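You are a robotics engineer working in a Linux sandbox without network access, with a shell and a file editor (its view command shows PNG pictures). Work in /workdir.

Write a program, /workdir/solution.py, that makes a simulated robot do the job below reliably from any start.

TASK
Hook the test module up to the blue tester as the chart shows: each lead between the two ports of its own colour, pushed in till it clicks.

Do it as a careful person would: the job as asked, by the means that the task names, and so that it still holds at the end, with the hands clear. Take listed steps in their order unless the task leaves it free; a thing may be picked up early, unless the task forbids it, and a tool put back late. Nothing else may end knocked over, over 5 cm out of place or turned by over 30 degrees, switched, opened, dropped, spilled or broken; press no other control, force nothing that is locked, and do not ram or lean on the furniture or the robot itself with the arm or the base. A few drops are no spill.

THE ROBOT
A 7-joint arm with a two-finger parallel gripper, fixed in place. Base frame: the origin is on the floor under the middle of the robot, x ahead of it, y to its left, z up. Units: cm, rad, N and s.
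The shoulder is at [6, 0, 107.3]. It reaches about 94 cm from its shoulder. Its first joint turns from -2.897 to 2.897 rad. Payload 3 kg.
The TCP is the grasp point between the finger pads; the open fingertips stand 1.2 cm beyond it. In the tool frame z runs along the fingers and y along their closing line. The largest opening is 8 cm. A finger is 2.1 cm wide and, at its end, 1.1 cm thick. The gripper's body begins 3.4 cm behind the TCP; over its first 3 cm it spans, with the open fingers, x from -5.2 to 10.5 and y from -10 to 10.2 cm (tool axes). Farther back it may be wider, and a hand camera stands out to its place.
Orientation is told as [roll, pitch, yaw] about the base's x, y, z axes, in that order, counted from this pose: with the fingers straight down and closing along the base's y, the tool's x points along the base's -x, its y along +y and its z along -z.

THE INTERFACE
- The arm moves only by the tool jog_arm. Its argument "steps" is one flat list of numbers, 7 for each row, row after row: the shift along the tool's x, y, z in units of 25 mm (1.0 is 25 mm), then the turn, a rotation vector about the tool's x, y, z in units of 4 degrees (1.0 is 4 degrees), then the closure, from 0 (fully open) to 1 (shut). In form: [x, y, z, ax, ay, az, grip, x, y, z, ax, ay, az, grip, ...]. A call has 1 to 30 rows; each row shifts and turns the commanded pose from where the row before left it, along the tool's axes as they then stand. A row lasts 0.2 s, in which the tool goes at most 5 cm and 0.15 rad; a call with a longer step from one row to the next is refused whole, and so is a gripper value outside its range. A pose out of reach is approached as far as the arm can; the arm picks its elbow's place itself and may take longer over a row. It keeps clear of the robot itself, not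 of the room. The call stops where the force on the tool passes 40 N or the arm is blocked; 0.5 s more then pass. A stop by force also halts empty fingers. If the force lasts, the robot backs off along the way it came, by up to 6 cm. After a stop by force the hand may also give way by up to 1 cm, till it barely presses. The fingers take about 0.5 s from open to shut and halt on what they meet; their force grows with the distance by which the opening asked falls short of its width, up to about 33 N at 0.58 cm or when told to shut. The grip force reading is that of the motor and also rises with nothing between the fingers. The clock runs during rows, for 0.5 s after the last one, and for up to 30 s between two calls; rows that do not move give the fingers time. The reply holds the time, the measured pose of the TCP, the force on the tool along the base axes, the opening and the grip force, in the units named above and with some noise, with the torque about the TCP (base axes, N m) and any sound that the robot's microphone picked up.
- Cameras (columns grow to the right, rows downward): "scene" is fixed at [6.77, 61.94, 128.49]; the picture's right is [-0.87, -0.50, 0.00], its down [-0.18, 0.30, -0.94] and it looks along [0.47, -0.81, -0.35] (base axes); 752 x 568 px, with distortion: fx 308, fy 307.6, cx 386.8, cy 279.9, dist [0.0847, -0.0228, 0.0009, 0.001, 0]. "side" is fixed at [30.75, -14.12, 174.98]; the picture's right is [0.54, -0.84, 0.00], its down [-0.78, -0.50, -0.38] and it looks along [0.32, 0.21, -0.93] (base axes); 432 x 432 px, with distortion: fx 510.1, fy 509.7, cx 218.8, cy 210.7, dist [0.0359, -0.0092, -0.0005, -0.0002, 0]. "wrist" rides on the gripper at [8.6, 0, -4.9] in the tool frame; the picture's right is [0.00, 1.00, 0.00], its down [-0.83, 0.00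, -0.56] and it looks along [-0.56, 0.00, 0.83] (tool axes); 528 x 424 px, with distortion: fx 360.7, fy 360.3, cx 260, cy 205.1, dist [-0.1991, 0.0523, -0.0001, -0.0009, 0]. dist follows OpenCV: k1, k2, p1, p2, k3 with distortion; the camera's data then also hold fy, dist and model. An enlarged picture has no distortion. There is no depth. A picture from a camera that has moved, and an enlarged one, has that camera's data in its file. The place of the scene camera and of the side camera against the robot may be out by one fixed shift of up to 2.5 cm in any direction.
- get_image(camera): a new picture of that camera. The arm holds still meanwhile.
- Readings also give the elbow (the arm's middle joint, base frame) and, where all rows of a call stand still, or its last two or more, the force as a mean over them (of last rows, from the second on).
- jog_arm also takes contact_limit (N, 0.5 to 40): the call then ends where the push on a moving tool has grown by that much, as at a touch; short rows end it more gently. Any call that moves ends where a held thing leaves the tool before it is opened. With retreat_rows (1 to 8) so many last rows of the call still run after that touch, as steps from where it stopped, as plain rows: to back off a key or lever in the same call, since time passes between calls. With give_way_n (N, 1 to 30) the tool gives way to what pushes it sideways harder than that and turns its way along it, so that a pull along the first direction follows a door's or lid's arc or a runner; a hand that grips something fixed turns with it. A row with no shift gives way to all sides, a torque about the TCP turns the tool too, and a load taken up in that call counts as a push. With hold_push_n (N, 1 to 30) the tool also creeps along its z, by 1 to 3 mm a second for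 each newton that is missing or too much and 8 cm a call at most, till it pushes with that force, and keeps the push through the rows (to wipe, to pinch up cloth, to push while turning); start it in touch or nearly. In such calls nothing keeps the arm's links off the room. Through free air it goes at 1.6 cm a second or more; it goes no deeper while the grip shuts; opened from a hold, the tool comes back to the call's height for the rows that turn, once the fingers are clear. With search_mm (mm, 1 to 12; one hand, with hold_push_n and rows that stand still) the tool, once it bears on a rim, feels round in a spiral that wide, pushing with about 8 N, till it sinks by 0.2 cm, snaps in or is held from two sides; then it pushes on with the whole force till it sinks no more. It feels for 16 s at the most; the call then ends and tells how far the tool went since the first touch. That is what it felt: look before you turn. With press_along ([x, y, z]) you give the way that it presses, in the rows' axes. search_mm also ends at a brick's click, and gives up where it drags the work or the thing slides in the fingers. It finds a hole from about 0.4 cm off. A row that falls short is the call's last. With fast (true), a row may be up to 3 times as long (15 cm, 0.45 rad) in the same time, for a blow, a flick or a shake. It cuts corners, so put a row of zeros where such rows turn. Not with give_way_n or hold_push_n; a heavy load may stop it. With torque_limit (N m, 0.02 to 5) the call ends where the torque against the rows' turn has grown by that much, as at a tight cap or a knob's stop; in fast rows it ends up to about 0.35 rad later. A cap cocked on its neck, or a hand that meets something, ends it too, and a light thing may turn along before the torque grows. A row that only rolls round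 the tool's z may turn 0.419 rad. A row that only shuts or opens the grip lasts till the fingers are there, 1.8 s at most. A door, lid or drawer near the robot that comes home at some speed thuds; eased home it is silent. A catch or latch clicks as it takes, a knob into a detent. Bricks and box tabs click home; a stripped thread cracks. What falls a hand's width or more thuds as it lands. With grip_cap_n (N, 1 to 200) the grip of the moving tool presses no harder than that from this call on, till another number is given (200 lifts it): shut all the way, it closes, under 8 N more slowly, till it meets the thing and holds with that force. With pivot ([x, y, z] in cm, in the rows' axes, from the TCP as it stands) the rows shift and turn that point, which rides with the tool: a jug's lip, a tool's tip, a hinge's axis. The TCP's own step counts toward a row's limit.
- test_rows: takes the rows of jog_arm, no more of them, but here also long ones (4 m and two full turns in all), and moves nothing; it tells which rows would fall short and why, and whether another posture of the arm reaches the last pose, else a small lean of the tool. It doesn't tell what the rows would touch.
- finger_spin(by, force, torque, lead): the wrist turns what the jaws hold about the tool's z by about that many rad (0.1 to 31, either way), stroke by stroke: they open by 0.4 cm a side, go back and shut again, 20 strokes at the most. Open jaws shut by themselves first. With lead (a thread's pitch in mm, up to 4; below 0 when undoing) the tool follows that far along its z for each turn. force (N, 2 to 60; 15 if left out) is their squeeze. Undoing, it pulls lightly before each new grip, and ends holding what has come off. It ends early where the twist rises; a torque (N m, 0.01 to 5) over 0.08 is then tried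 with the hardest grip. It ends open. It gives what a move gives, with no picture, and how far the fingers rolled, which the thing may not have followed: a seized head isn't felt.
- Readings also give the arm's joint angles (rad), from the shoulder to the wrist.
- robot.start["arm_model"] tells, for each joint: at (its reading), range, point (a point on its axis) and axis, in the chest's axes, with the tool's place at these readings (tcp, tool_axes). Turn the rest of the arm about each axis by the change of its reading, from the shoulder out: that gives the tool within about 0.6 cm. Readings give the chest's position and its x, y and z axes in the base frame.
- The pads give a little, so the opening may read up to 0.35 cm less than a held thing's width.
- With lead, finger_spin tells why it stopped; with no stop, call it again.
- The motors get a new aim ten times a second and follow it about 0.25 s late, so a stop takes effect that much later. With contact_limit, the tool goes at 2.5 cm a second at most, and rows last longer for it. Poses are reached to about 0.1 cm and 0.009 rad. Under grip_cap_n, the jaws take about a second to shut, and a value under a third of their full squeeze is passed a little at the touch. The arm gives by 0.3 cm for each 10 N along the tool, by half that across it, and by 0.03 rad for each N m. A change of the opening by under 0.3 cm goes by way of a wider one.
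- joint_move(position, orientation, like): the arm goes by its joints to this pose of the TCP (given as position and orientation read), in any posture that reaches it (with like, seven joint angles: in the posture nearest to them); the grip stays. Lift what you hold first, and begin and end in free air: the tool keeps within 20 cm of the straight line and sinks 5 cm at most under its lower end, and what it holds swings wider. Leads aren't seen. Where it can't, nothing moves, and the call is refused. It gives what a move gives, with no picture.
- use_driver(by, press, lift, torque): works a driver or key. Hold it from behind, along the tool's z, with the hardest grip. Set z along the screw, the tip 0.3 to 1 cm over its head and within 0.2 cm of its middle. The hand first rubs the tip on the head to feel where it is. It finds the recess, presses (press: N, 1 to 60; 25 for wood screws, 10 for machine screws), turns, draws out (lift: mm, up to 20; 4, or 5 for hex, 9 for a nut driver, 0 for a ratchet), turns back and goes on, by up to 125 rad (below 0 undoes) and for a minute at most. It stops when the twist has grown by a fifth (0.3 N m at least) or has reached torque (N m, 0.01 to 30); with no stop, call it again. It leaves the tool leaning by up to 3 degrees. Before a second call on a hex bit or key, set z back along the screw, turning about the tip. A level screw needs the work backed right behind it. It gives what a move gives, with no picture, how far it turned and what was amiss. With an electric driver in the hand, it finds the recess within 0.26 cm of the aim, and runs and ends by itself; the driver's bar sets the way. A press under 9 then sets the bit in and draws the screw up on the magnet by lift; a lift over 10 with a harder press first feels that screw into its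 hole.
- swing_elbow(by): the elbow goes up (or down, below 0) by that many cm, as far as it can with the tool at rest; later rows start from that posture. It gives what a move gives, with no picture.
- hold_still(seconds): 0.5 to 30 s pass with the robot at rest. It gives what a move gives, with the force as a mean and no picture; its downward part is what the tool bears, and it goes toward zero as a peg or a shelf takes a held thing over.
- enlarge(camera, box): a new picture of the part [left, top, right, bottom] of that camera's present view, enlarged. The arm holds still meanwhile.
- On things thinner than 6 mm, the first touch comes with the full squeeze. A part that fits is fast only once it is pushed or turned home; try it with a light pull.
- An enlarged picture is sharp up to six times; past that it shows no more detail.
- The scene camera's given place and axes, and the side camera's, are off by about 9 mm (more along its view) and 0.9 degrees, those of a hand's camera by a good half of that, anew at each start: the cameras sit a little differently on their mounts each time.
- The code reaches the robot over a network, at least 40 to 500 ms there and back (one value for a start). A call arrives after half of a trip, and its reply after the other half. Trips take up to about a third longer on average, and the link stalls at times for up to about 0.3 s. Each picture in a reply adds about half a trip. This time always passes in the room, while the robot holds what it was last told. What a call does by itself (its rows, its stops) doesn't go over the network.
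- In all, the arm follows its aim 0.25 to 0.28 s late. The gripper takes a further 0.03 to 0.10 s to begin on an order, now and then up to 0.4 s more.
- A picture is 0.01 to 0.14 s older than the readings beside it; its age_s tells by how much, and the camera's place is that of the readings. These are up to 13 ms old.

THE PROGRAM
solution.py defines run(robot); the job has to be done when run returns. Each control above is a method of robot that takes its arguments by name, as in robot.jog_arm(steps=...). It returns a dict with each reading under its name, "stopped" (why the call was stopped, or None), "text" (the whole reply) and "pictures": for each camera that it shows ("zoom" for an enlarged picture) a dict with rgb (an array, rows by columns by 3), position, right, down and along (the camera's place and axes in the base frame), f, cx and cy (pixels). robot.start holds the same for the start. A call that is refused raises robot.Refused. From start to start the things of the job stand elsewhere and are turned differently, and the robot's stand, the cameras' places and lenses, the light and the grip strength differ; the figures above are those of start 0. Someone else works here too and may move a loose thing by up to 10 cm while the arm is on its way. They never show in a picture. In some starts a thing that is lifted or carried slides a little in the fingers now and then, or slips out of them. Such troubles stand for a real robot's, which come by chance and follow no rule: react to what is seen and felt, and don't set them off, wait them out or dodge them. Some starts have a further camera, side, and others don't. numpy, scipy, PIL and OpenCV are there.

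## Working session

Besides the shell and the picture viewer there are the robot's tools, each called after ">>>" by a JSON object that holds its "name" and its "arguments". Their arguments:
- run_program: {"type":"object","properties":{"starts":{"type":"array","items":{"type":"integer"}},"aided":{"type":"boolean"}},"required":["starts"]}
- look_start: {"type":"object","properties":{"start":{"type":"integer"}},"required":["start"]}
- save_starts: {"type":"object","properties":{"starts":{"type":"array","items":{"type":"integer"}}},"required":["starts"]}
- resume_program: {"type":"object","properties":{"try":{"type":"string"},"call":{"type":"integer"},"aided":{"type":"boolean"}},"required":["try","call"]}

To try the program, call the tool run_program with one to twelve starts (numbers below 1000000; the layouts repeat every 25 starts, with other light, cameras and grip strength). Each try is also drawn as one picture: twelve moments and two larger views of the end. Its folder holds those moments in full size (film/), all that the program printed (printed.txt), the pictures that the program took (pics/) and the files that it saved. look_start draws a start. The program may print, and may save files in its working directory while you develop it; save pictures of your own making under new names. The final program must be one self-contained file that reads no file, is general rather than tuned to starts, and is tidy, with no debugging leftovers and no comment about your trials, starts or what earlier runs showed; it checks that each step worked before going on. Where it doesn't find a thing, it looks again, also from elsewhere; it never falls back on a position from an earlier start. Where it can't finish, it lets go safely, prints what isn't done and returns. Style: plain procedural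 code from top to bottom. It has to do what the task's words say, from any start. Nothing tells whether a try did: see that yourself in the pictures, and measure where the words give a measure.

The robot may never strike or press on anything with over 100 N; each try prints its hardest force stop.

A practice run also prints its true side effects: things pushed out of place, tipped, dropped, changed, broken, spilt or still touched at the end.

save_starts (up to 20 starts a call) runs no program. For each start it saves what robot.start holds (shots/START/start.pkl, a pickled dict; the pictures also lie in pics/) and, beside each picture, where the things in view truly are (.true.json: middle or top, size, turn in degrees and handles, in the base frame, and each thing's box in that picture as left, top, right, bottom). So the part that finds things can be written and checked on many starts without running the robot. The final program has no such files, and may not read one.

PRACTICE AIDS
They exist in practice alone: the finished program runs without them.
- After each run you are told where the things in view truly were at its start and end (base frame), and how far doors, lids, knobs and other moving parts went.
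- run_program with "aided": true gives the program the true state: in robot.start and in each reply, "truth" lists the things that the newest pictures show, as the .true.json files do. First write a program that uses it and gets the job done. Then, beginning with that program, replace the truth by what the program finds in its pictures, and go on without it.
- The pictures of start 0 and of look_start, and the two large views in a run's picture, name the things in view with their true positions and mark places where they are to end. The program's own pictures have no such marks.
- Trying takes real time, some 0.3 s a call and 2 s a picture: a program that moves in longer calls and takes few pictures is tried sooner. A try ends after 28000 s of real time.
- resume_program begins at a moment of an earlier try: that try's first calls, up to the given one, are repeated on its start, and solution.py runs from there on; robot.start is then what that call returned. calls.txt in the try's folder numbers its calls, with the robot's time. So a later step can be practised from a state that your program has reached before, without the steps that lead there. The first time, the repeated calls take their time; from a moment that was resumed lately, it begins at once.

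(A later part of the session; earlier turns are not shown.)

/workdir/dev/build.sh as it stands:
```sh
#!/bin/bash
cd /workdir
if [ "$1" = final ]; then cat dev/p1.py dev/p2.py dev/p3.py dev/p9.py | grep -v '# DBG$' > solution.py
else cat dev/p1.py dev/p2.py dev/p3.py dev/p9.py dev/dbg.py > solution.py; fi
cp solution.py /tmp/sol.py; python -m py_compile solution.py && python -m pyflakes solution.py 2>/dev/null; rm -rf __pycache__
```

```bash
cd /workdir; sed -n 1,430p dev/p3.py
```

```text
# ---------------------------------------------------------------- room for the hand

@functools.lru_cache(maxsize=None)
def hand_points(opening):
    """Points over the surface of the fingers, their slides, the gripper's body and the camera, in tool axes."""
    fingers = [[x, side * (opening / 2 + share * (1.6 - 0.42 * z)), z]
               for side in (-1, 1) for x in (-1.05, 0.0, 1.05) for share in (0.0, 1.0) for z in (1.2, 0.3, -0.6, -2.0)]
    fingers += [[x, side * (opening / 2 + y), -2.6] for side in (-1, 1) for x in (-1.1, 0.0, 1.1) for y in (3.8, 5.0, 6.2)]
    body = [[x, y, z] for x, z, half in HAND_EDGES for y in np.linspace(-half, half, 2 * int(half / 1.6) + 3)]
    return np.array(fingers + body)


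def clearance(points, blocks):
    """The least gap between points and blocks; a block counts as reaching down to the bench."""
    if not blocks:
        return np.inf
    middles, axes, lows, highs = (np.array(part) for part in zip(*blocks))
    local = (points[None] - middles[:, None]) @ axes
    outside = np.maximum(lows[:, None] - local, local - highs[:, None])
    outside[..., 2] = local[..., 2] - highs[:, None, 2]
    deepest = np.maximum(np.maximum(outside[..., 0], outside[..., 1]), outside[..., 2]).min()
    if deepest <= 0:
        return float(deepest)
    outside = np.maximum(outside, 0.0)
    return float(np.sqrt(np.einsum("bpi,bpi->bp", outside, outside).min()))


def gap_to_boxes(job, place):
    return clearance(np.r_[place[:2], job.bench][None], [box_block(box) for box in job.boxes.values()])


def gap_to_edge(job, place):
    return on_map(job, job.inland, [place])[0]


def other_plugs(job, plug):
    return [other for other in job.plugs if other.port != plug.port]


def plug_blocks(plugs):
    return [block for plug in plugs if plug.seen for block in body_and_pin(plug)]


def way_is_clear(job, poses, points, margin=0.5):
    """Whether points that ride with the tool pass the boxes and seated plugs along these poses."""
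    blocks = fixed_blocks(job)
    for (start, first), (end, last) in zip(poses, poses[1:]):
        turn = Rotation.from_matrix(first.T @ last).as_rotvec()
        count = int(np.linalg.norm(end - start) / 1.5 + np.linalg.norm(turn) / 0.12) + 2
        for share in np.linspace(0.0, 1.0, count):
            axes = first @ cv2.Rodrigues(turn * share)[0]
            if clearance(start + share * (end - start) + points @ axes.T, blocks) < margin:
                return False
    return True


def in_reach(job, poses):
    return all(posture_for(job, *pose) is not None for pose in poses)


def times_failed(job, position, axes):
    """How often the hand has already come down in vain at about this pose."""
    return sum(np.linalg.norm(position - place) < 1.6 and np.trace(axes.T @ turn) > 2.96 for place, turn in job.failed)


# ---------------------------------------------------------------- planning

def nominal_hold(colour, tilt, behind):
    """Where the middle of a plug sits in the tool's axes when it was picked up from the bench."""
    depth = 1.2 * np.cos(np.radians(tilt)) + 1.05 * np.sin(np.radians(tilt)) + TIP_GAP - BODY_RADIUS[colour]
    return hand_axes(0.0, tilt).T @ [behind, 0.0, -depth]


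def plan_seating(job, port, tilt, held):
    """The hand's pose with a held plug home in its port, rolled about the plug as far as room demands.

    More room is asked for at a port where a push has already been in vain.
    """
    kind, colour = port
    box = job.boxes[kind]
    middle = seated_plug(job, kind, colour).middle
    blocks = [box_block(other) for other in job.boxes.values() if other is not box]
    blocks += [plug_block(seated_plug(job, *other)) for other in job.seated - {port}]
    seatings = []
    for lean in range(-36, 37, 3):
        axes = hand_axes(box.heading, tilt, lean)
        position = middle - axes @ held
        points = position + hand_points(2 * BODY_RADIUS[colour] + 0.6) @ axes.T
        room = min(clearance(points, blocks) - 0.5 * min(job.vain_pushes[port], 2),
                   clearance(points, [box_block(box)]) + 0.4, points[:, 2].min() - job.bench - 0.3)
        seatings.append(SimpleNamespace(position=position, axes=axes, cost=0.02 * abs(lean) + 3.0 * max(0.0, 0.7 - room)))
        seatings[-1].lean, seatings[-1].room = lean, room  # DBG
    return min(seatings, key=lambda seating: seating.cost)


def port_grips(kind):
    """(cost, tilt, behind) of the grips for a box; only a well tilted hand clears the tall tester."""
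    return ((0.0, 30.0, 0.8),) if kind == "tester" else ((0.0, 20.0, 0.6), (0.3, 30.0, 0.8), (0.3, 10.0, 0.6))


def make_grip(part, cost, turn, tilt, behind, square=False):
    """A way to hold a plug by its "body", "boot" or "lead", `behind` its middle and with the hand at `turn` to it.

    A `square` grip has to sit on two flats of the body.
    """
    return SimpleNamespace(part=part, cost=cost, turn=turn, tilt=tilt, behind=behind, square=square)


def plugging_grips(job, plug):
    """Grips with which a plug can be pushed home."""
    grips = []
    for cost, tilt, behind in port_grips(plug.port[0]):
        seating = plan_seating(job, plug.port, tilt, nominal_hold(plug.colour, tilt, behind))
        cost += seating.cost + 3.0 * (posture_for(job, seating.position, seating.axes) is None)
        grips += [make_grip("body", cost + 0.07 * abs(turn), turn, tilt, behind, True) for turn in (0, -8, 8, -16, 16)]
    least = min(grip.cost for grip in grips)
    for grip in grips:
        grip.cost -= least
    return [grip for grip in grips if grip.cost < 1.8]


def shifting_grips(job, plug):
    """Grips that are good enough to lay a plug down somewhere else.

    Shutting the fingers turns a plug or bends a lead, so the hand may stand well askew to keep off a box.
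    """
    places = [index for index in range(3, min(len(plug.lead), 32), 2)
              if all(np.linalg.norm(plug.lead[index][0] - port) > 15.0 for port in ports_in_use(job, plug.colour))]
    grips = []
    for turn, flip, tilt in itertools.product((0, -15, 15, -30, 30, -45, 45, -60, 60), (0, 180), (4.0, 17.0, 27.0)):
        cost = 0.015 * tilt + flip / 400
        grips += [make_grip("lead", 1.6 * cost + 0.0002 * turn ** 2 + 0.9 + 0.1 * index, turn + flip, tilt,
                            BODY_LENGTH / 2 + BOOT_LENGTH + index) for index in places]
        cost += 0.0007 * turn ** 2
        if plug.seen and abs(turn) < 50:
            grips.append(make_grip("body", cost, turn + flip, tilt, 0.0))
        if plug.seen and abs(turn) < 20:
            grips += [make_grip("body", cost + 0.25, turn + flip, tilt, behind) for behind in (0.8, -0.8)]
            grips += [make_grip("boot", cost + 1.0, turn + flip, tilt, 3.4)] * (tilt < 20)
    return grips


def lead_beyond(plug, behind):
    """The traced lead from this far behind the plug's middle on."""
    return plug.lead[max(0, round(behind - BODY_LENGTH / 2 - BOOT_LENGTH)):]


def try_grip(job, plug, grip, spare, fixed, loose, margin):
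    """The grasp that a grip gives with `spare` room between the fingers, with its cost; None if it does not fit."""
    radius = dict(body=BODY_RADIUS[plug.colour], boot=0.5, lead=0.45)[grip.part]
    skew = wrap(2 * grip.turn) / 2
    opening = round(2 * radius / np.cos(np.radians(skew)) + 2.1 * np.tan(np.radians(abs(skew))) + spare, 1)
    if grip.part == "lead":
        place, heading = lead_beyond(plug, grip.behind)[0]
        position, heading, tips = np.array(place), heading + 180.0, job.bench
        axes = hand_axes(heading + grip.turn, grip.tilt)
        loose = loose + plug_blocks([plug])
    else:
        position, heading = plug_points(plug, [-grip.behind, 0.0, 0.0]), plug.heading
        tips = max(position[2] - BODY_RADIUS[plug.colour], job.bench) + TIP_GAP - 0.15 * (grip.part == "boot")
        axes = hand_axes(heading + grip.turn, min(grip.tilt + plug.rise * np.cos(np.radians(grip.turn)), 33.0))
    points = hand_points(opening) @ axes.T
    position[2] = tips - points[:, 2].min()
    room = min(clearance(points + position, fixed) - 0.3, clearance(points + position, loose))
    if room < margin:
        return None
    swept = position + np.array([[x, side * y, 1.2] for x in (-1.3, -0.6, 0.0, 0.6, 1.2) for side in (-1, 1)
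                                 for y in np.linspace(radius, opening / 2 + 1.2, 8)]) @ axes.T
    under = position + np.array([[x, side * (opening / 2 + y), 1.2] for x in (-0.8, 0.0, 0.6, 1.1) for side in (-1, 1)
                                 for y in (-0.1, 0.3, 0.7, 1.1)]) @ axes.T
    lying = on_map(job, job.others_lying[plug.colour], swept).mean()
    hanging = on_map(job, job.others_hanging[plug.colour], swept).mean()
    cost = (grip.cost + 0.3 * (spare < 1.0) + 0.8 * max(0.0, 0.6 - room) + 2.5 * times_failed(job, position, axes)
            + (60.0 if grip.part == "lead" or plug.covered else 8.0) * lying + 40.0 * hanging
            + 20.0 * (grip.part == "lead") * on_map(job, job.map[plug.colour], under).mean()
            + 0.2 * max(0.0, 4.0 - gap_to_edge(job, position)) * (grip.part == "lead"))
    return SimpleNamespace(cost=cost, position=position, axes=axes, opening=opening, plug=plug, grip=grip,
                           heading=heading + skew)


def plan_grasp(job, plug, grips, alone=False, margin=0.1):
    """The cheapest of these grips that has room, or None; `alone` takes any and ignores other loose plugs."""
    fixed = fixed_blocks(job)
    loose = [] if alone else plug_blocks(other_plugs(job, plug))
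    best, unreachable = None, 0
    for grip, spare in itertools.product(sorted(grips, key=lambda grip: grip.cost), (1.8, 0.9)):
        if unreachable > 60 or best and (alone or grip.cost >= best.cost):
            break
        grasp = try_grip(job, plug, grip, spare, fixed, loose, margin)
        if grasp and (best is None or grasp.cost < best.cost):
            if in_reach(job, [(grasp.position + height * UP, grasp.axes) for height in (0.0, 9.0)]):
                best, best.grips = grasp, grips
            else:
                unreachable += 1
    return best


def wrist_can_turn(grasp, position, axes):
    """Whether the last joint gets from the grasp to this pose the short way round."""
    return abs(wrist_angle(grasp.position, grasp.axes) - wrist_angle(position, axes)) < 175.0


def must_wait(port, other):
    """Whether a port has to be filled after another one."""
    return PORT_ORDER.index(other) < PORT_ORDER.index(port) and (other[0] == port[0] or other == PORT_ORDER[0])


def is_waiting(job, plug):
    return any(must_wait(plug.port, port) for port in PORT_ORDER if port not in job.seated)


def outward_of(job, port, places):
    """How far places lie to the outer side of a port."""
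    box = job.boxes[port[0]]
    outward = leftward(box.heading) * np.sign((box.middle - job.centre) @ leftward(box.heading))
    return (places - port_place(box, port[1])) @ outward


def map_crowding(job, plug):
    """Map of how much it would hinder the other loose plugs to lay this one, or its lead, on each cell."""
    crowding = np.zeros(job.inland.shape, np.float32)
    for other in other_plugs(job, plug):
        first = must_wait(plug.port, other.port)
        layer = np.zeros_like(crowding)
        lead = [place for place, _ in other.lead]
        for places, radius, weight in ((lead[:22 * first], 2.0, 0.35), (other.zone, 4.6, 0.4),
                                       (lead[:13], 2.0, 0.7 if first else 0.3), (other.zone, 3.2, 1.0)):
            for column, row in map_cells(job, np.reshape(places, (-1, 3))).round().astype(int).tolist():
                cv2.circle(layer, (column, row), round(radius / MAP_CELL), weight, -1)
        crowding += layer * (1.0 if first else 0.5 if is_waiting(job, plug) else 0.3)
    return crowding


def rate_rests(job, grasp):
    """Free places for a held plug as (cost, middle, heading), the best first.

    A lead whose other end is loose should not be pulled, but one that waits with its other end in
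    a port is best drawn out, as slack would bow against the boxes or coil round other leads.
    """
    plug = grasp.plug
    taken = (job.others_lying[plug.colour] > 0.5) | (job.others_hanging[plug.colour] > 0.5) | (job.inland < 2.0)
    free = cv2.distanceTransform((~taken).astype(np.uint8), cv2.DIST_L2, 5) * MAP_CELL
    crowding = map_crowding(job, plug)
    anchors, waiting = ports_in_use(job, plug.colour), is_waiting(job, plug)
    straight = max(6.0, grasp.grip.behind + 2.0)
    lead = lead_beyond(plug, straight)[:18]
    root = lead[-1][0] if len(lead) > 6 else grasp.position - 16.0 * ahead(plug.lead[-1][1] + 180.0)
    span = np.linalg.norm(lead[0][0] - root) if len(lead) > 6 else 14.0
    if anchors and waiting:
        root = anchors[0] - 11.0 * ahead(job.heading) - PORT_HEIGHT * UP
    spots = map_points(job, BODY_RADIUS[plug.colour])[::8, ::8].reshape(-1, 3)
    spots = spots[(np.linalg.norm(spots - plug.middle, axis=1) < 32.0) & (on_map(job, free, spots) > 1.2)]
    radius = np.linalg.norm((spots - SHOULDER)[:, :2], axis=1)
    place_costs = (0.06 * np.abs(np.linalg.norm(spots - plug.middle, axis=1) - 5.0)
                   + 0.4 * np.maximum(0.0, np.abs(radius - 57.0) - 16.0)
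                   + 0.3 * np.maximum(0.0, 1.0 - outward_of(job, plug.port, spots)) * waiting)
    rests = []
    for heading in job.boxes[plug.port[0]].heading + np.arange(-100.0, 101.0, 20.0):
        way = ahead(heading)
        gaps = np.min([on_map(job, free, spots + x * way) for x in (-2.5, -0.7, 1.5)], axis=0)
        tails = spots - straight * way
        back = tails - root
        bend = np.abs(wrap(np.degrees(np.arctan2(back[:, 1], back[:, 0])) - heading))
        pull = np.linalg.norm(back, axis=1) - span
        slack = LEAD_LENGTH - straight - np.linalg.norm(tails - anchors[0], axis=1) if anchors else np.inf
        pulling = np.maximum(0.05 * pull, -0.15 * pull) if anchors else np.maximum(0.3 * pull, -0.08 * pull)
        inland = np.minimum(on_map(job, job.inland, spots), on_map(job, job.inland, tails - 4.0 * way) + 2.0)
        course = [spots + x * way for x in np.arange(2.0, -straight, -2.0)]
        course += [tails - x * back / np.linalg.norm(back, axis=1)[:, None] for x in np.arange(0.0, 15.0, 2.5)]
        costs = (place_costs + np.maximum(0.0, 3.6 - gaps) + 0.02 * bend + 0.3 * np.maximum(0.0, 9.0 - inland)
                 + (0.15 * np.abs(slack - 9.0) if anchors and waiting else pulling)
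                 + 0.8 * np.sum([on_map(job, crowding, places) for places in course], axis=0))
        rests += [(costs[index], spots[index], heading) for index in np.flatnonzero((gaps > 1.2) & (slack > 4.0))]
    return sorted(rests, key=lambda rest: rest[0])


def plan_rest(job, grasp):
    """The hand's poses that lay a plug where it is easy to pick up again, or None.

    A plug that dangles from its lead is let down nose first and drawn straight.
    """
    plug, behind = grasp.plug, grasp.grip.behind
    fixed, loose = fixed_blocks(job), plug_blocks(other_plugs(job, plug))
    _, tilt, next_behind = port_grips(plug.port[0])[0]
    next_hand = hand_points(4.0) - nominal_hold(plug.colour, tilt, next_behind)
    height = np.clip(0.85 * behind, 9.0, 18.0) if grasp.grip.part == "lead" else 6.0
    unreachable = 0
    for cost, middle, heading in rate_rests(job, grasp)[:3000]:
        next_axes = hand_axes(heading, tilt)
        next_points = middle + next_hand @ next_axes.T
        if clearance(next_points, fixed) < 1.2 or clearance(next_points * [1, 1, 0], fixed[:2]) < 2.0:
            continue
        position = np.r_[(middle - behind * ahead(heading))[:2], grasp.position[2] + 0.15]
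        over = np.r_[(position + max(0.0, behind - 4.5) * ahead(heading))[:2], job.bench + height]
        axes = frame(heading - grasp.heading) @ grasp.axes
        points = position + hand_points(3.6) @ axes.T
        if (clearance(points, fixed) < 0.6 or clearance(np.vstack([points, next_points]), loose) < 0.1
                or not wrist_can_turn(grasp, position, axes)
                or not way_is_clear(job, [(over, axes), (position, axes)], hand_points(2.0))):
            continue
        if in_reach(job, [(position, axes), (over, axes), (middle + 9.0 * UP, next_axes)]):
            return SimpleNamespace(cost=cost, position=position, over=over, axes=axes, middle=middle, heading=heading)
        unreachable += 1
        if unreachable > 40:
            break
    return None


def plan_plugging(job, plug):
    grasp = plan_grasp(job, plug, plugging_grips(job, plug))
    box = job.boxes[plug.port[0]]
    if grasp is None or not wrist_can_turn(grasp, port_place(box, plug.colour), frame(box.heading)):
        return None
    grasp.cost += 3.0 * plug.covered
    return grasp


def plan_shift(job, plug):
    """The grasp that is best for laying a plug down in a better place, or None."""
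    kinds = collections.defaultdict(list)
    for grip in shifting_grips(job, plug):
        kinds[abs(grip.turn) > 90, grip.part == "lead"].append(grip)
    best = None
    for grasp in sorted(filter(None, (plan_grasp(job, plug, grips) for grips in kinds.values())), key=lambda grasp: grasp.cost):
        rest = plan_rest(job, grasp) if best is None or grasp.cost < best.cost else None
        if rest and (best is None or grasp.cost + 0.3 * rest.cost < best.cost):
            best, best.cost = grasp, grasp.cost + 0.3 * rest.cost
    return best


def rate_strokes(job, plug):
    """Ways to draw a plug's lead off the boxes, as (cost, place, its radius, way, across, length)."""
    fixed = fixed_blocks(job)
    box = min(job.boxes.values(), key=lambda box: clearance(plug.middle[None], [box_block(box)]))
    line = np.vstack([plug_points(plug, [[x, 0.0, 0.0] for x in (2.2, 1.2, 0.2, -0.8, -1.8)]),
                      [place for place, _ in plug.lead[:36]]])
    line[:, 2] = job.bench
    hooks = [(1.0, -2, plug.heading, BODY_RADIUS[plug.colour])] * plug.seen
    hooks += [(0.08 * abs(index - 3), index, plug.lead[index][1], 0.28) for index in range(1, min(len(plug.lead), 30), 2)]
    strokes = []
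    for (hook_cost, index, heading, radius), swing in itertools.product(hooks, (0, -30, 30, -60, 60)):
        place, way = line[index + 5], ahead(box.heading + 180.0 + swing)
        across = leftward(heading) * np.sign(leftward(heading) @ way)
        beyond = np.arange(len(line)) - index - 5
        follows = np.where(beyond < 0, np.maximum(0.3, 1.0 + beyond / 14.0), 1.0 - beyond / 12.0)
        reach = np.arange(-0.25, 14.0, 0.5)
        field = line[:, None] + reach[:, None] * way
        lying = on_map(job, job.others_lying[plug.colour], field) * np.where(beyond < 5, 1.0, 0.3)[:, None]
        for length in (2.5, 4.0, 5.5, 7.5, 10.0):
            if across @ way < 0.6 or gap_to_edge(job, place + length * way) < 7.0:
                break
            gap = clearance((place + length * way)[None], fixed)
            moved = np.where(follows > 0, length * follows, -9.0)[:, None]
            track = [place + x * way + y * np.cross(UP, way) for x in np.arange(-3.0, length, 0.5) for y in (-1.2, 0.0, 1.2)]
            cost = (hook_cost + 0.008 * abs(swing) + 2.0 * (1.0 - across @ way)
                    + 0.9 * max(0.0, GRIP_GAP - gap) + 0.15 * max(0.0, 12.5 - gap)
                    + 0.2 * np.sum(lying * (reach < moved + 0.8)) + 0.08 * np.sum(lying * (reach < moved + 3.2))
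                    + 0.5 * on_map(job, job.others_hanging[plug.colour], track).sum())
            strokes.append((cost, place, radius, way, across, length))
    return box, strokes


def plan_rake(job, plug):
    """A stroke of the shut fingers that draws a plug's lead away from the boxes, or None.

    The hand rights itself on the way, as fingers that lean over a lead would wedge it on the bench.
    """
    fixed, loose = fixed_blocks(job), plug_blocks(job.plugs)
    box, strokes = rate_strokes(job, plug)
    strokes = [(cost + 0.005 * abs(turn) + 0.012 * tilt + 0.7 - gap, place, radius + gap, way, across, length + gap, turn, tilt)
               for cost, place, radius, way, across, length in strokes
               for turn in (0, -30, 30) for tilt in (5.0, 14.0, 23.0, 31.0) for gap in (0.7, 0.2)]
    shut = hand_points(0.0)
    best = None
    for cost, place, offset, way, across, length, turn, tilt in sorted(strokes, key=lambda stroke: stroke[0]):
        if best and cost >= best.cost:
            break
        poses = []
        for distance, steepness in ((0.0, tilt), (min(0.13 * tilt, 3.5, length - 0.1), 5.0), (length, 5.0)):
            axes = hand_axes(box.heading + turn, steepness)
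            tips = shut[shut[:, 2] > 1.0] @ axes.T
            low = tips[:, 2].min()
            position = place + distance * way - (np.max(tips @ across - 0.5 * (tips[:, 2] - low)) + offset) * across
            poses.append((np.r_[position[:2], job.bench + 0.12 - low], axes))
        points = poses[0][0] + shut @ poses[0][1].T
        if clearance(points, fixed) < 0.1 or clearance(points, loose) < 0:
            continue
        cost += 2.0 * times_failed(job, *poses[0])
        cost += 10.0 * on_map(job, job.others_lying[plug.colour], points[shut[:, 2] > 1.0]).mean()
        if (best is None or cost < best.cost) and way_is_clear(job, poses, shut, 0.1) and in_reach(job, poses):
            best = SimpleNamespace(cost=cost, poses=poses, way=way, plug=plug)
    return best


def plan_detour(job, plug, over):
    """A place in front of the port where the hand is turned.

    It lies farther out if the lead runs close past the port, so that its slack is laid in a plain bow.
    """
    box = job.boxes[plug.port[0]]
    ends = ports_in_use(job, plug.colour) + [other.middle for other in other_plugs(job, plug) if other.colour == plug.colour]
    passes = min(np.linalg.norm(place - port_place(box, plug.colour)) for place, _ in plug.lead)
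    if ends and outward_of(job, plug.port, plug.middle) > 9.0 and passes < 16.0:
        for depth in np.arange(18.0, 5.0, -2.0):
            place = over - depth * ahead(box.heading) + 2.0 * UP
            if np.linalg.norm(place - ends[0]) < LEAD_LENGTH - 8.0 and gap_to_edge(job, place) > 6.0:
                joints = posture_for(job, place, hand_axes(box.heading, UPRIGHT))
                if joints is not None and joints[1] > 0.12:
                    return place
    return over - 5.0 * ahead(box.heading)


# ---------------------------------------------------------------- handling the plugs

def rise_clear(job, height=20.0):
    """Lift the hand straight up or, if a joint of the wrist is at its stop, by the shoulder and the elbow alone."""
    if job.tcp[2] > job.bench + height - 0.5 or go(job, np.r_[job.aim[0][:2], job.bench + height], job.aim[1]):
        return
    print('  ESCAPE', job.tcp, job.joints)  # DBG
    joints, poses = job.joints.copy(), []
    start, turn, jacobian = arm_pose(job, joints)
    for _ in range(int(job.bench + height - job.tcp[2]) // 2):
        joints[[0, 1, 3]] += np.linalg.lstsq(jacobian[:3, [0, 1, 3]], 2.0 * UP - 0.8 * ahead(job.heading), rcond=None)[0]
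        position, axes, jacobian = arm_pose(job, joints)
        poses.append((job.tcp + position - start, axes @ turn.T @ job.axes))
    follow(job, poses, contact_limit=10.0)
```

```bash
cd /workdir; sed -n 431,840p dev/p3.py; cat dev/p9.py dev/dbg.py
```

```text
def let_go(job, opening):
    set_opening(job, opening)
    go(job, job.aim[0] + 2.5 * UP, job.aim[1], step=1.5)
    rise_clear(job)


def is_holding(job, grasp):
    body, lead = 2 * BODY_RADIUS[grasp.plug.colour], 2 * LEAD_RADIUS[grasp.plug.colour]
    least, most = dict(body=(body - 0.32, body + (0.04 if grasp.grip.square else 0.16)),
                       boot=(0.06, 0.95), lead=(0.06, lead + 0.1))[grasp.grip.part]
    return least < job.reply["opening"] < most


def hover(job, position, axes, opening):
    """Bring the hand high over a pose.

    It is turned less far if the wrist demands it, and keeps far enough out for the upper arm to
    lean forward, as the arm would else twist into a joint's stop on the way down.
    """
    for out, turn in itertools.product(np.arange(0.0, 33.0, 4.0), (0.0, 15.0, -15.0, 30.0, -30.0)):
        pose = (position + 21.0 * UP + out * ahead(bearing_of(position)), frame(turn) @ axes)
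        joints = posture_for(job, *pose)
        if joints is not None and joints[1] > 0.12:
            arrived = travel(job, *pose)
            job.grip = 1.0 - opening / 8.0
            return arrived
    return False


def close_in(job, grasp):
    """Look at a plug twice on the way down to it; returns the grasp planned anew, or None if it is gone."""
    rough = plug = grasp.plug
    grips = [grip for grip in grasp.grips if abs(wrap(grip.turn - grasp.grip.turn)) < 20.0]
    views = []
    for height, slack in ((9.0, (2.0, 2.0, 0.05, 20.0, 1.0)), (4.0, (2.0, 2.0, 0.15, 20.0, 5.0))):
        job.grip = 1.0 - grasp.opening / 8.0
        if not go(job, grasp.position + height * UP, grasp.axes, step=3.0):
            return None
        views.append(photograph(job))
        guess = make_plug(plug.colour, np.r_[plug.middle[:2], rough.middle[2]], plug.heading)
        plug = fit_plug(job, views, guess, slack)
        print(f'  look q{plug.quality:.2f} d{((plug.middle-rough.middle)@frame(plug.heading)).round(2)} h{plug.heading-rough.heading:.1f} r{plug.rise:.1f}')  # DBG
        if len(views) == 2 and abs(plug.middle[2] - rough.middle[2]) < 0.17 and abs(plug.rise) < 6.0:
            plug = fit_plug(job, views, guess, (2.0, 2.0, 0.01, 20.0, 0.05))
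        plug.port, plug.covered, plug.lead = rough.port, rough.covered, rough.lead
        grasp = plan_grasp(job, plug, grips, margin=-0.12) if plug.quality > 0.45 else None
        if grasp is None:
            return None
    return grasp


def take_hold(job, grasp):
    """Come down on a plug or its lead and shut the fingers; returns the grasp as made, or None."""
    if not hover(job, grasp.position, grasp.axes, grasp.opening):
        return None
    if grasp.grip.part != "lead":
        grasp = close_in(job, grasp)
    elif not follow(job, [(grasp.position + height * UP, grasp.axes) for height in (13.0, 6.0)], step=3.0):
        return None
    if grasp is None:
        return None
    if abs(job.reply["opening"] - grasp.opening) > 0.2:
        set_opening(job, grasp.opening)
    above = grasp.position + 2.4 * UP
    if not go(job, above, grasp.axes, step=1.0, contact_limit=8.0):
        print('  early touch', (job.tcp - grasp.position).round(2), job.reply['wrist_force'])  # DBG
        return None
    trim(job, above, grasp.axes)
    if go(job, job.aim[0] - 2.4 * UP, job.aim[1], step=0.4, contact_limit=5.0):
        trim(job, grasp.position, grasp.axes, 0.14)
    elif job.tcp[2] > grasp.position[2] + 0.25:
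        print('  touch', (job.tcp - grasp.position).round(2), job.reply['wrist_force'], grasp.grip.turn, grasp.grip.tilt, grasp.opening)  # DBG
        return None
    set_opening(job, 0.0)
    print(f'  grip {job.reply["opening"]} {((job.tcp-grasp.position)@frame(grasp.plug.heading)).round(2)} F{job.reply["wrist_force"]} c{grasp.cost:.1f} {grasp.grip.part}{grasp.grip.behind:.0f} turn {grasp.grip.turn} tilt {grasp.grip.tilt} op {grasp.opening} cov {grasp.plug.covered}')  # DBG
    if not is_holding(job, grasp):
        set_opening(job, grasp.opening)
        return None
    return grasp


def pick_up(job, plan):
    """Take hold as planned and note how the plug sits in the hand; a pose that fails is remembered."""
    grasp = take_hold(job, plan)
    if grasp is None:
        job.failed.append((plan.position, plan.axes))
        return None
    plug = grasp.plug
    grasp.held = job.axes.T @ (plug.middle - job.tcp) * [1.0, 0.0, 1.0]
    grasp.tilt = np.degrees(np.arcsin(-job.axes[2, 0])) - plug.rise
    grasp.plug_axes = job.axes.T @ frame(grasp.heading, plug.rise)
    return grasp


def carry(job, grasp, stations):
    """Take a held plug through poses in the air, or as much higher as the boxes demand; returns whether it got there."""
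    points = hand_points(2.0)
    if grasp.grip.part == "body":
        corners = np.array(list(itertools.product(*zip(*plug_block(grasp.plug)[2:]))))
        points = np.vstack([points, grasp.held + corners @ grasp.plug_axes.T])
    backward = -job.aim[1] @ grasp.plug_axes[:, 0]
    if grasp.plug.covered:
        grasp.plug.covered = False
        drawn_back = job.aim[0] + 5.0 * backward + 0.4 * UP
        if way_is_clear(job, [job.aim, (drawn_back, job.aim[1])], points, 0.2):
            go(job, drawn_back, job.aim[1], step=1.0, contact_limit=4.0)
    height = min(stations[-1][0][2], job.bench + 9.0)
    for higher, slack in itertools.product((0.0, 2.0, 5.0, 8.0, 11.0), (1.5, 0.0)):
        lifted = (np.r_[(job.aim[0] + slack * backward)[:2], height], job.aim[1])
        poses = [(position + higher * UP, axes) for position, axes in [lifted] + stations]
        if way_is_clear(job, poses, points) and way_is_clear(job, [job.aim, poses[0]], points, 0.1):
            break
    arrived = follow(job, poses, step=2.0, contact_limit=4.0)
    if not arrived and not job.reply["stopped"] and job.tcp[2] > poses[0][0][2] - 1.0:
        print('  carry again', job.tcp.round(), str(job.reply["stopped"])[:60])  # DBG
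        take_reading(job, job.robot.swing_elbow(by=25.0))
        arrived = follow(job, poses[-1:], step=2.0, contact_limit=4.0)
    print(f'  carry h{higher} {arrived} {str(job.reply["stopped"])[:60]} {job.reply["opening"]} F{job.reply["wrist_force"]} q{job.joints.round(1)}')  # DBG
    return arrived and is_holding(job, grasp)


def lay_down(job, grasp, rest=None):
    """Lay a held plug on the bench, at a planned place or else where it was picked up."""
    origin = SimpleNamespace(position=grasp.position + 0.15 * UP, over=grasp.position + 7.0 * UP, axes=grasp.axes)
    low = origin.position[2]
    for place in filter(None, (rest, origin)):
        if is_holding(job, grasp) and carry(job, grasp, [(place.over, place.axes)]):
            follow(job, [(place.over, place.axes), (place.position, place.axes)], step=0.5, contact_limit=4.0)
            break
    else:
        if job.reply["opening"] > 0.06:
            go(job, np.r_[job.aim[0][:2], low], job.aim[1], step=0.5, contact_limit=4.0)
    let_go(job, job.reply["opening"] + 1.6)


def shift(job, grasp):
    """Move a plug to a place where it can be gripped well."""
    grasp = pick_up(job, grasp)
    if grasp:
        rest = plan_rest(job, grasp)
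        note(job, 'rest', rest)  # DBG
        lay_down(job, grasp, rest)


def rake(job, stroke):
    """Draw a lead away from a box with the shut fingers."""
    start, axes = stroke.poses[0]
    job.failed.append((start, axes))
    if not hover(job, start, axes, 0.0) or not go(job, start + 13.0 * UP, axes):
        return
    trim(job, start + 13.0 * UP, axes)
    go(job, job.aim[0] - 13.0 * UP, job.aim[1], step=0.5, contact_limit=5.0)
    print('  rake down', ((job.tcp - start)@frame(job.heading)).round(2), bool(job.reply['stopped']), round(np.degrees(np.arcsin(-axes[2,0]))), (stroke.poses[-1][0]-start).round(0))  # DBG
    if job.tcp[2] < start[2] + 0.7:
        follow(job, stroke.poses[1:], step=0.5, contact_limit=6.0)
        print('  rake end', ((job.tcp - stroke.poses[-1][0])@frame(job.heading)).round(2), bool(job.reply['stopped']), job.reply['wrist_force'])  # DBG
    go(job, job.aim[0] - 0.4 * stroke.way * (np.linalg.norm(job.tcp - start) > 2.0) + 1.5 * UP, job.aim[1])


def push_home(job, port, home, pin):
    """Push the held plug in, little by little, until it clicks; returns whether it did."""
    way = ahead(job.boxes[port[0]].heading)

    def short():
        return (home - job.tcp) @ way

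    def press(limit):
        while not job.snaps and -1.2 < short() < pin and -np.dot(job.reply["wrist_force"], way) < limit:
            if not go(job, job.aim[0] + 0.15 * way, job.aim[1]):
                break
            print(f' {short():.2f}:{-np.dot(job.reply["wrist_force"], way):.0f}', end='')  # DBG

    job.snaps = 0
    go(job, job.aim[0] + (short() - 0.5) * way, job.aim[1], step=0.3, contact_limit=8.0)
    print(f'  push {bool(job.reply["stopped"])} {short():.2f}:{-np.dot(job.reply["wrist_force"], way):.0f}', end='')  # DBG
    press(20.0)
    if not job.snaps:
        print(f' M{(np.array(job.reply["moment"])@frame(heading_of(way))).round(2)}', end='')  # DBG
        send_rows(job, [[0, 0, 0, 0, 0, 0, job.grip]] * 4, hold_push_n=14.0, search_mm=4.0,
                  press_along=(job.axes.T @ way).tolist())
        job.aim = (job.tcp, job.axes)
        print(f'  search {((job.tcp-home)@frame(heading_of(way))).round(2)} op {job.reply["opening"]}', end='')  # DBG
        press(26.0)
    print(' snaps', job.snaps)  # DBG
    job.vain_pushes[port] += not job.snaps
    return job.snaps > 0


def leave_port(job, box, colour):
    way = ahead(box.heading)
    away = -job.axes[:, 2] + (job.axes[:, 2] @ way - 0.1) * way
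    set_opening(job, 2 * BODY_RADIUS[colour] + 1.0)
    off = job.aim[0] + 3.5 * away / np.linalg.norm(away)
    follow(job, [(off, job.aim[1]), (off + 7.0 * UP - 5.0 * way, hand_axes(box.heading, UPRIGHT))], step=1.5, contact_limit=10.0)
    rise_clear(job)


def plug_in(job, grasp):
    """Pick a plug up and push it into its port; if that fails, lay it down again."""
    grasp = pick_up(job, grasp)
    if grasp is None:
        return
    plug, box = grasp.plug, job.boxes[grasp.plug.port[0]]
    pin = PIN_LENGTH[plug.colour]
    seating = plan_seating(job, plug.port, grasp.tilt, grasp.held)
    if seating.lean or seating.room < .6: print(f'  seating lean {seating.lean} room {seating.room:.2f}')  # DBG
    ready = seating.position - (pin + 0.9) * ahead(box.heading)
    over = np.r_[ready[:2], job.bench + 9.0]
    stations = [(plan_detour(job, plug, over), hand_axes(box.heading, UPRIGHT)), (over, seating.axes)]
    if carry(job, grasp, stations) and go(job, ready, seating.axes, step=0.5, contact_limit=6.0):
        trim(job, ready, seating.axes, 0.05)
        photograph(job)  # DBG
        note(job, 'held', (plug.colour, plug.port[0], grasp.held, grasp.tilt, job.tcp, job.axes))  # DBG
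        if is_holding(job, grasp) and push_home(job, plug.port, seating.position, pin):
            job.seated.add(plug.port)
            job.tries = collections.Counter({move: count / 2 for move, count in job.tries.items()})
            leave_port(job, box, plug.colour)
            return
        go(job, ready, seating.axes, step=0.5)
    print('  failed at', ((job.tcp-ready)@frame(box.heading)).round(2), str(job.reply['stopped'])[:80], job.reply['opening'])  # DBG
    lay_down(job, grasp)


def push_again(job, kind, plug):
    """Grip a plug that stands out of its port and push it home."""
    box = job.boxes[kind]
    seating = min((plan_seating(job, (kind, plug.colour), tilt, nominal_hold(plug.colour, tilt, behind))
                   for _, tilt, behind in port_grips(kind)), key=lambda seating: seating.cost)
    position = seating.position + plug.middle - seated_plug(job, kind, plug.colour).middle
    above = position + 3.0 * np.cross(ahead(box.heading), seating.axes[:, 1])
    rise_clear(job)
    if hover(job, above - 4.0 * UP, seating.axes, 2 * BODY_RADIUS[plug.colour] + 1.4):
        if go(job, above + 8.0 * UP, seating.axes) and follow(
                job, [(above, seating.axes), (position, seating.axes)], step=0.5, contact_limit=5.0):
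            trim(job, position, seating.axes)
            set_opening(job, 0.0)
            push_home(job, (kind, plug.colour), seating.position, np.inf)
        leave_port(job, box, plug.colour)


# ---------------------------------------------------------------- the job

def assign_boxes(job):
    """Send the end of a lead that lies more to the left to the box on the left."""
    left = leftward(job.heading)
    kinds = sorted(job.boxes, key=lambda kind: -job.boxes[kind].middle @ left)
    for colour in COLOURS:
        ends = sorted((plug for plug in job.plugs if plug.colour == colour), key=lambda plug: -plug.middle @ left)
        free = [kind for kind in kinds if (kind, colour) not in job.seated]
        if len(ends) < len(free) and ends and (plug_points(ends[0], [12.0, 0.0, 0.0]) - job.centre) @ left < 0:
            free.reverse()
        for plug, kind in zip(ends, free):
            plug.port = (kind, colour)


def size_up_plugs(job):
    """Note for each loose plug its lead, whether the boxes leave room to grip it, and the places that this needs."""
    for plug in job.plugs:
        plug.lead = trace_lead(job, plug)
        plug.ready = plug.seen and plan_grasp(job, plug, plugging_grips(job, plug), alone=True) is not None
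        plug.zone = [*plug_points(plug, [[x, 0.0, 0.0] for x in (1.7, 0.0, -1.7)]), plug.lead[0][0]]
        if not plug.ready:
            plug.zone += [place for place, _ in plug.lead[1:7]]
            plug.zone += [place - max(0.0, GRIP_GAP - gap_to_boxes(job, place)) * ahead(job.heading) for place in plug.zone]


def survey(job):
    """Photograph the bench until every loose plug is found; stand-ins take the place of those that are not."""
    rise_clear(job)
    views = []
    for opening, stations in ((8.0, ((10, 21, 0, -12, 44), (10, -21, 0, -12, 44))),
                              (0.0, ((5, 0, 0, -12, 40),)),
                              (0.0, ((5, 38, 0, -15, 42), (5, -38, 0, -15, 42))),
                              (8.0, ((14, 16, 50, -10, 34), (14, -16, -50, -10, 34)))):
        if abs(job.reply["opening"] - opening) > 0.5:
            set_opening(job, opening)
        stations = sorted(stations, key=lambda station: -station[1] * ((job.tcp - job.centre) @ leftward(job.heading)))
        for back, left, turn, tilt, distance in stations:
            target = job.centre - back * ahead(job.heading) + left * leftward(job.heading)
            view = look_at(job, target, job.heading + turn, tilt, distance, travel)
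            if view:
                views.append(view)
                for port in job.seated: port_is_empty(job, view, port) and print('  EMPTY', port)  # DBG
                job.seated = {port for port in job.seated if not port_is_empty(job, view, port)}
        if views and read_bench(job, views):
            break
    if not views:
        raise GiveUp("the bench could not be looked at")
    for colour in COLOURS:
        if sum(plug.colour == colour for plug in job.plugs) + len(ports_in_use(job, colour)) < 2:
            job.plugs += filter(None, [guess_plug(job, colour)])
    assign_boxes(job)
    size_up_plugs(job)


def check_ports(job):
    """Look at each row of ports and note which hold a plug; returns the plugs that are not home."""
    standing_out = []
    for kind, box in job.boxes.items():
        rise_clear(job)
        unseen, looks = list(COLOURS), 0
        for left, tilt, distance in ((0, -27, 28), (0, -14, 27), (7, -5, 26), (-7, -5, 26), (0, 8, 26)):
            target = box.middle + left * leftward(box.heading) - 1.5 * ahead(box.heading)
            view = look_at(job, target, box.heading, tilt, distance, travel) if unseen else None
            if view is None:
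                continue
            looks += 1
            for colour in list(unseen):
                home = seated_plug(job, kind, colour)
                plug = fit_plug(job, [view], home, (1.0, 0.1, 0.1, 1.0, 1.0))
                out = (home.middle - plug.middle) @ ahead(box.heading)
                print(f'  check {kind[0]}-{colour} q{plug.quality:.2f} out {out:.2f}', end='')  # DBG
                if port_is_empty(job, view, (kind, colour)):
                    unseen.remove(colour)
                    job.seated.discard((kind, colour))
                elif plug.quality > 0.4:
                    unseen.remove(colour)
                    if out > 0.3:
                        standing_out.append((kind, plug))
        print()  # DBG
        if not looks:
            raise GiveUp(f"the ports of the {kind} could not be looked at")
    return standing_out


def drag_risk(job, plug, other):
    """From 0 to 1, how likely it is that lifting a plug drags another one, whose lead lies across its own."""
    own = np.array([plug.middle] + [place for place, _ in plug.lead[:24]])
    along = np.arange(0.0, len(own) - 1, 0.2)
    own = np.stack([np.interp(along, range(len(own)), part) for part in own.T], axis=1)
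    under = (on_map(job, job.map[other.colour], own) > 0.6) & (on_map(job, job.map[plug.colour], own) < 0.4)
    line = np.array(other.zone[:3] + [place for place, _ in other.lead[:22]])
    gaps = np.linalg.norm((own[:, None] - line)[..., :2], axis=2)
    risks = (1.0 - along / 26.0) * (1.0 - gaps.argmin(1) / 25.0) * under * (gaps.min(1) < 1.2)
    return float(risks.max(initial=0.0)) * (other.colour != plug.colour)


def hinders(job, other, plug):
    """Whether another loose plug, or its lead, lies where the fingers have to work on this one."""
    line = np.array(other.zone[:3] + [place for place, _ in other.lead[:22]])
    gaps = np.linalg.norm((line[:, None] - plug.zone)[..., :2], axis=2).min(1)
    return gaps[:3].min() < 4.4 or gaps.min() < 3.4 or drag_risk(job, plug, other) > 0.15


def would_be_shut_in(job, other, port):
    """Whether a lead in this port would hang over a loose plug, or bar the way to one that is hard to grip."""
    place = port_place(job.boxes[port[0]], port[1])
    below = -9.0 < outward_of(job, port, other.middle) < 4.0 and np.linalg.norm(other.middle - place) < 20.0
    hard = [other.middle] + [point for point, _ in other.lead[:14 * (gap_to_boxes(job, other.middle) < GRIP_GAP)]]
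    return below or not other.ready and np.linalg.norm(hard - place, axis=1).min() < 17.0


def lifting_cost(job, plug):
    """What it costs that lifting a plug may drag others along, at worst off the bench."""
    return sum(drag_risk(job, plug, other) * (7.0 + 8.0 * ramp(gap_to_edge(job, other.middle), 18.0, 8.0))
               for other in other_plugs(job, plug))


def list_moves(job, plug):
    """The moves that help a plug on its way, as (rank, action, plug moved); a lower rank goes first.

    A plug goes into its port when its turn has come. If that is awkward, it or a plug in its way is moved first.
    One that has to wait with its other end in a port is laid out well at once, while there is room to do so.
    """
    earlier = [port for port in PORT_ORDER[:PORT_ORDER.index(plug.port)] if port not in job.seated]
    rank = sum(10.0 if must_wait(plug.port, port) else 0.8 for port in earlier)
    others = other_plugs(job, plug)
    shut_in = [other for other in others if would_be_shut_in(job, other, plug.port)]
    hindering = [other for other in others if hinders(job, other, plug)]
    moves, movers = [], [(rank + 1.5, other) for other in shut_in]
    if plug.ready:
        rank += 6.0 * bool(shut_in)
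        moves.append((rank, plug_in, plug))
    for anchor in ports_in_use(job, plug.colour) * is_waiting(job, plug):
        if not plug.ready:
            rank = -3.0
        elif np.linalg.norm(plug.middle - anchor) < 29.0:
            moves.append((-1.5, shift, plug))
    movers += [(rank + 2.0 * plug.ready, plug)] + [(rank + 1.5, other) for other in hindering]
    movers += [(level + 1.5, second) for level, mover in movers if mover is not plug
               for second in other_plugs(job, mover) if second is not plug and hinders(job, second, mover)]
    for level, mover in movers:
        moves += [(level, shift, mover), (level + 0.5 + 2.0 * mover.ready, rake, mover)]
    if gap_to_edge(job, plug.middle) < 3.0:
        moves.append((-4.0, shift, plug))
    return moves


def next_move(job):
    """The most pressing move that can be made, as (action, plan), or None."""
    planners = {plug_in: plan_plugging, shift: plan_shift, rake: plan_rake}
    lifting = {plug.port: lifting_cost(job, plug) for plug in job.plugs}
    moves = [(rank + 2.0 * job.tries[action, mover.port] + lifting[mover.port] * (action is not rake), action, mover)
             for plug in job.plugs for rank, action, mover in list_moves(job, plug)]
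    best, best_rank, planned = None, np.inf, set()
    for rank, action, plug in sorted(moves, key=lambda move: move[0]):
        if rank < best_rank and (action, plug.port) not in planned:
            planned.add((action, plug.port))
            plan = planners[action](job, plug)
            print(f'   {action.__name__[:2]} {plug.port[0][0]}-{plug.colour} {rank:.1f}+{plan.cost if plan else np.inf:.1f}', end='')  # DBG
            if plan and rank + plan.cost < best_rank:
                best, best_rank = (action, plan), rank + plan.cost
    print()  # DBG
    return best


def new_job(robot):
    job = SimpleNamespace(robot=robot, grip=0.0, snaps=0, bench=0.0, mount=np.zeros(6), boxes={}, seated=set(),
                          plugs=[], tries=collections.Counter(), vain_pushes=collections.Counter(), failed=[])
    take_reading(job, robot.start)
    job.aim = (job.tcp, job.axes)
    picture = robot.start["pictures"]["wrist"]
    job.camera_place = job.axes.T @ (picture["position"] - job.tcp)
    job.camera_along = job.axes.T @ picture["along"]
    return job


def connect_leads(job):
    """Look, make the most pressing move and look again, until every plug is seen to be home."""
    for _ in range(MOST_MOVES):
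        if len(job.seated) == len(PORT_ORDER):
            standing_out = check_ports(job)
            if not standing_out and len(job.seated) == len(PORT_ORDER):
                return
            for kind, plug in standing_out:
                push_again(job, kind, plug)
            continue
        survey(job)
        dump(job, _); job.moves = _ + 1  # DBG
        move = next_move(job)
        if move is None:
            raise GiveUp("no loose plug can be found and reached")
        action, plan = move
        print(_, action.__name__, *plan.plug.port, 't', job.reply['time'], sum(p.seen for p in job.plugs), '/', 8 - len(job.seated))  # DBG
        job.tries[action, plan.plug.port] += 1
        action(job, plan)
    raise GiveUp("too many attempts")


def clear_off(job):
    """Set down whatever is still in the fingers and lift the hand away."""
    job.aim = (job.tcp, job.axes)
    if job.grip == 1.0 and job.reply["opening"] > 0.06:
        go(job, np.r_[job.tcp[:2], job.bench + 2.2], job.axes, step=0.5, contact_limit=4.0)
        let_go(job, 3.5)
    rise_clear(job, 24.0)


def run(robot):
    job = new_job(robot)
    quiet()  # DBG
    try:
        search_boxes(job)
        measure_boxes(job)
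        connect_leads(job)
        loud('All done', job.reply['time'], job.moves)  # DBG
        print("All four leads are plugged in.")
    except (GiveUp, robot.Refused) as reason:
        missing = [f"{colour} in the {kind}" for kind, colour in PORT_ORDER if (kind, colour) not in job.seated]
        loud('NOT done', reason, missing)  # DBG
        print(f"Not done ({reason}). Not plugged in: {', '.join(missing) or 'none, but not all checked'}.")
    clear_off(job)


import builtins, pickle
_log = []
def print(*a, **k):
    if _log:
        builtins.print(*a, **k, file=_log[0], flush=True)
    else:
        builtins.print(*a, **k)
def quiet():
    _log.append(open('log.txt', 'w'))
def loud(*a):
    builtins.print(*a)
_notes = []
def note(job, name, value):
    _notes.append((name, job.reply['time'], value)); pickle.dump(_notes, open('notes.pkl', 'wb'))
def drawmap(job):
    m=job.map; im=np.zeros(m['red'].shape+(3,))
    for k,c in dict(bench=(90,130,90),red=(0,0,255),yellow=(0,230,230),blue=(255,100,0)).items(): im+=m[k][...,None]*np.array(c)
    im+=((m['seen']==0)*70)[...,None]; im+=np.max(list(job.others_hanging.values()),axis=0)[...,None]*np.array([90,0,90]); im=np.clip(im,0,255).astype(np.uint8)
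    for c,ax,lo,hi in fixed_blocks(job)+[plug_block(p) for p in job.plugs]:
        a=map_cells(job,c+np.array([[lo[0],lo[1],0],[hi[0],lo[1],0],[hi[0],hi[1],0],[lo[0],hi[1],0]])@ax.T); cv2.polylines(im,[a.round().astype(np.int32)],True,(255,255,255),1)
    return im[::-1,::-1][30:400,60:820].copy()
def dump(job, step):
    cv2.imwrite(f'map{step:02d}.png',drawmap(job))
    h=lambda m:{k:(v*255).astype(np.uint8) if k!='seen' else v.astype(np.float16) for k,v in m.items()}
    import gzip
    pickle.dump(dict(mount=job.mount,boxes=job.boxes,seated=job.seated,plugs=job.plugs,failed=job.failed,tries={(k[0].__name__,)+k[1:]:v for k,v in job.tries.items()},map=h(job.map),hang=h(job.others_hanging),inland=job.inland.astype(np.float16)),gzip.open(f'state{step:02d}.pkl.gz','wb',1))
```

```bash
cd /workdir; cat dev/util.py; dev/build.sh; time python /tmp/g.py 016-216:6 016-202:5 016-202:13 016-212:9 016-212:11 016-213:2 016-210:6 016-216:10 016-201:4 016-206:9 016-213:10 016-213:18; nproc
```

```text
import json,pickle,glob,cv2,numpy as np
def load(f):
    p=json.load(open(f[:-4]+'.json')); p={k:(np.array(v) if isinstance(v,list) else v) for k,v in p.items()}
    p['rgb']=cv2.imread(f)[:,:,::-1].copy(); return p
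def start(i): return pickle.load(open(f'/workdir/shots/{i}/start.pkl','rb'))
def loadview(S,job,f,opening=8.0):
    p=load(f); v=S.develop(p)
    A=np.stack([[0,1,0],[-.827,0,-.562],[-.562,0,.827]],1); v.tool=v.axes@A.T; v.tcp=v.place-v.tool@np.array([8.6,0,-4.9]); v.opening=opening; v.file=f
    return v
def truth(i):
    th={}
    for f in glob.glob(f'/workdir/shots/{i%25}/pics/*true.json'):
        for t in json.load(open(f))['things']: th[(t['name'],tuple(t['centre']))]=t
    return list(th.values())
def drawmap(S,job,extra=()):
    m=job.map; im=np.zeros(m['red'].shape+(3,))
    for k,c in dict(bench=(90,130,90),red=(0,0,255),yellow=(0,230,230),blue=(255,100,0)).items(): im+=m[k][...,None]*np.array(c)
    im+=((m['seen']==0)*70)[...,None]; im+=m['black'][...,None]*np.array([120,0,120]); im=np.clip(im,0,255).astype(np.uint8)
    for p in job.plugs:
        a=S.map_cells(job,S.plug_points(p,[[-1.7,-1,0],[1.7,-1,0],[3,0,0],[1.7,1,0],[-1.7,1,0]])); cv2.polylines(im,[a.round().astype(np.int32)],True,(255,255,255),1)
        for q,h in S.trace_lead(job,p,25): cv2.circle(im,tuple(S.map_cells(job,q).round().astype(int)),1,(255,255,255),-1)
    return im[::-1,::-1].copy()
def load_state(S,d,step):
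    import gzip,collections,types
    i=int(d.rstrip('/').split('start')[1]); job=S.new_job(types.SimpleNamespace(start=start(i%25)))
    st=pickle.load(gzip.open(f'{d}/state{step:02d}.pkl.gz')); job.mount=st['mount']; job.boxes=st['boxes']; job.seated=st['seated']; job.plugs=st['plugs']; S.set_station(job)
    f=lambda m:{k:(v/255 if k!='seen' else v).astype(np.float32) for k,v in m.items()}
    job.map=f(st['map']); job.others_hanging=f(st['hang']); job.inland=st['inland'].astype(np.float32)
    job.others_lying={c:np.max([job.map[o] for o in S.COLOURS if o!=c],axis=0) for c in S.COLOURS}
    job.tries=collections.Counter({(getattr(S,k[0],None),)+k[1:]:v for k,v in st['tries'].items()})
    job.failed=st.get('failed',[])
    for q in job.plugs: q.seen=getattr(q,'seen',True)
    S.assign_boxes(job); S.size_up_plugs(job)
    return job
   sh t-blue -3.0+inf   ra t-blue -2.5+5.8   sh t-black -1.5+0.9   sh t-red -0.8+0.5
016_start216 6 shift ('tester', 'black') 3.1s body 0 0 4.0 3.8
   sh t-blue -3.0+2.1   ra t-blue -2.5+3.0   sh t-yellow -1.5+2.8
016_start202 5 shift ('tester', 'blue') 2.8s body 0 165 27.0 4.1
   pl t-blue 0.0+inf   sh t-blue 4.0+1.1   ra t-yellow 4.0+1.9   ra t-blue 4.5+3.5
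016_start202 13 shift ('tester', 'blue') 4.1s body 0 195 4.0 4.1
   sh t-blue 0.0+1.5   ra t-blue 0.5+2.7
016_start212 9 shift ('tester', 'blue') 1.1s body 0 30 27.0 5.0
   sh t-yellow 3.5+1.0   ra t-yellow 4.0+17.7   ra t-blue 4.5+inf
016_start212 11 shift ('tester', 'yellow') 1.1s body 0 -15 4.0 4.1
   ra t-blue -2.5+1.1   sh t-yellow -1.5+4.7
016_start213 2 rake ('tester', 'blue') 2.5s 
   sh t-blue -3.0+7.6   ra t-blue -2.5+4.7   sh t-yellow -1.5+0.9   sh t-black -1.5+0.6
016_start210 6 shift ('tester', 'black') 4.2s body 0 0 4.0 3.8
   sh t-blue -3.0+5.4   sh t-black -3.0+2.8   ra t-blue -2.5+5.1   ra t-black -2.5+2.8   sh t-red -1.5+2.0
016_start216 10 shift ('tester', 'black') 6.4s lead 6 45 17.0 5.2
   sh t-red -4.0+0.5
016_start201 4 shift ('tester', 'red') 0.4s body 0 0 4.0 3.8
   sh t-blue -3.0+1.5   ra t-blue -2.5+1.8
016_start206 9 shift ('tester', 'blue') 1.1s body 0 30 27.0 5.0
   ra m-red 2.0+3.8   sh m-red 3.5+3.0   sh t-yellow 3.9+4.3   ra t-yellow 4.4+1.1
016_start213 10 rake ('tester', 'yellow') 5.0s 
   sh m-red -1.0+2.3   ra m-red -0.5+1.2
016_start213 18 rake ('module', 'red') 1.3s 
2
real	0m40.836s
user	0m38.874s
sys	0m0.666s
```

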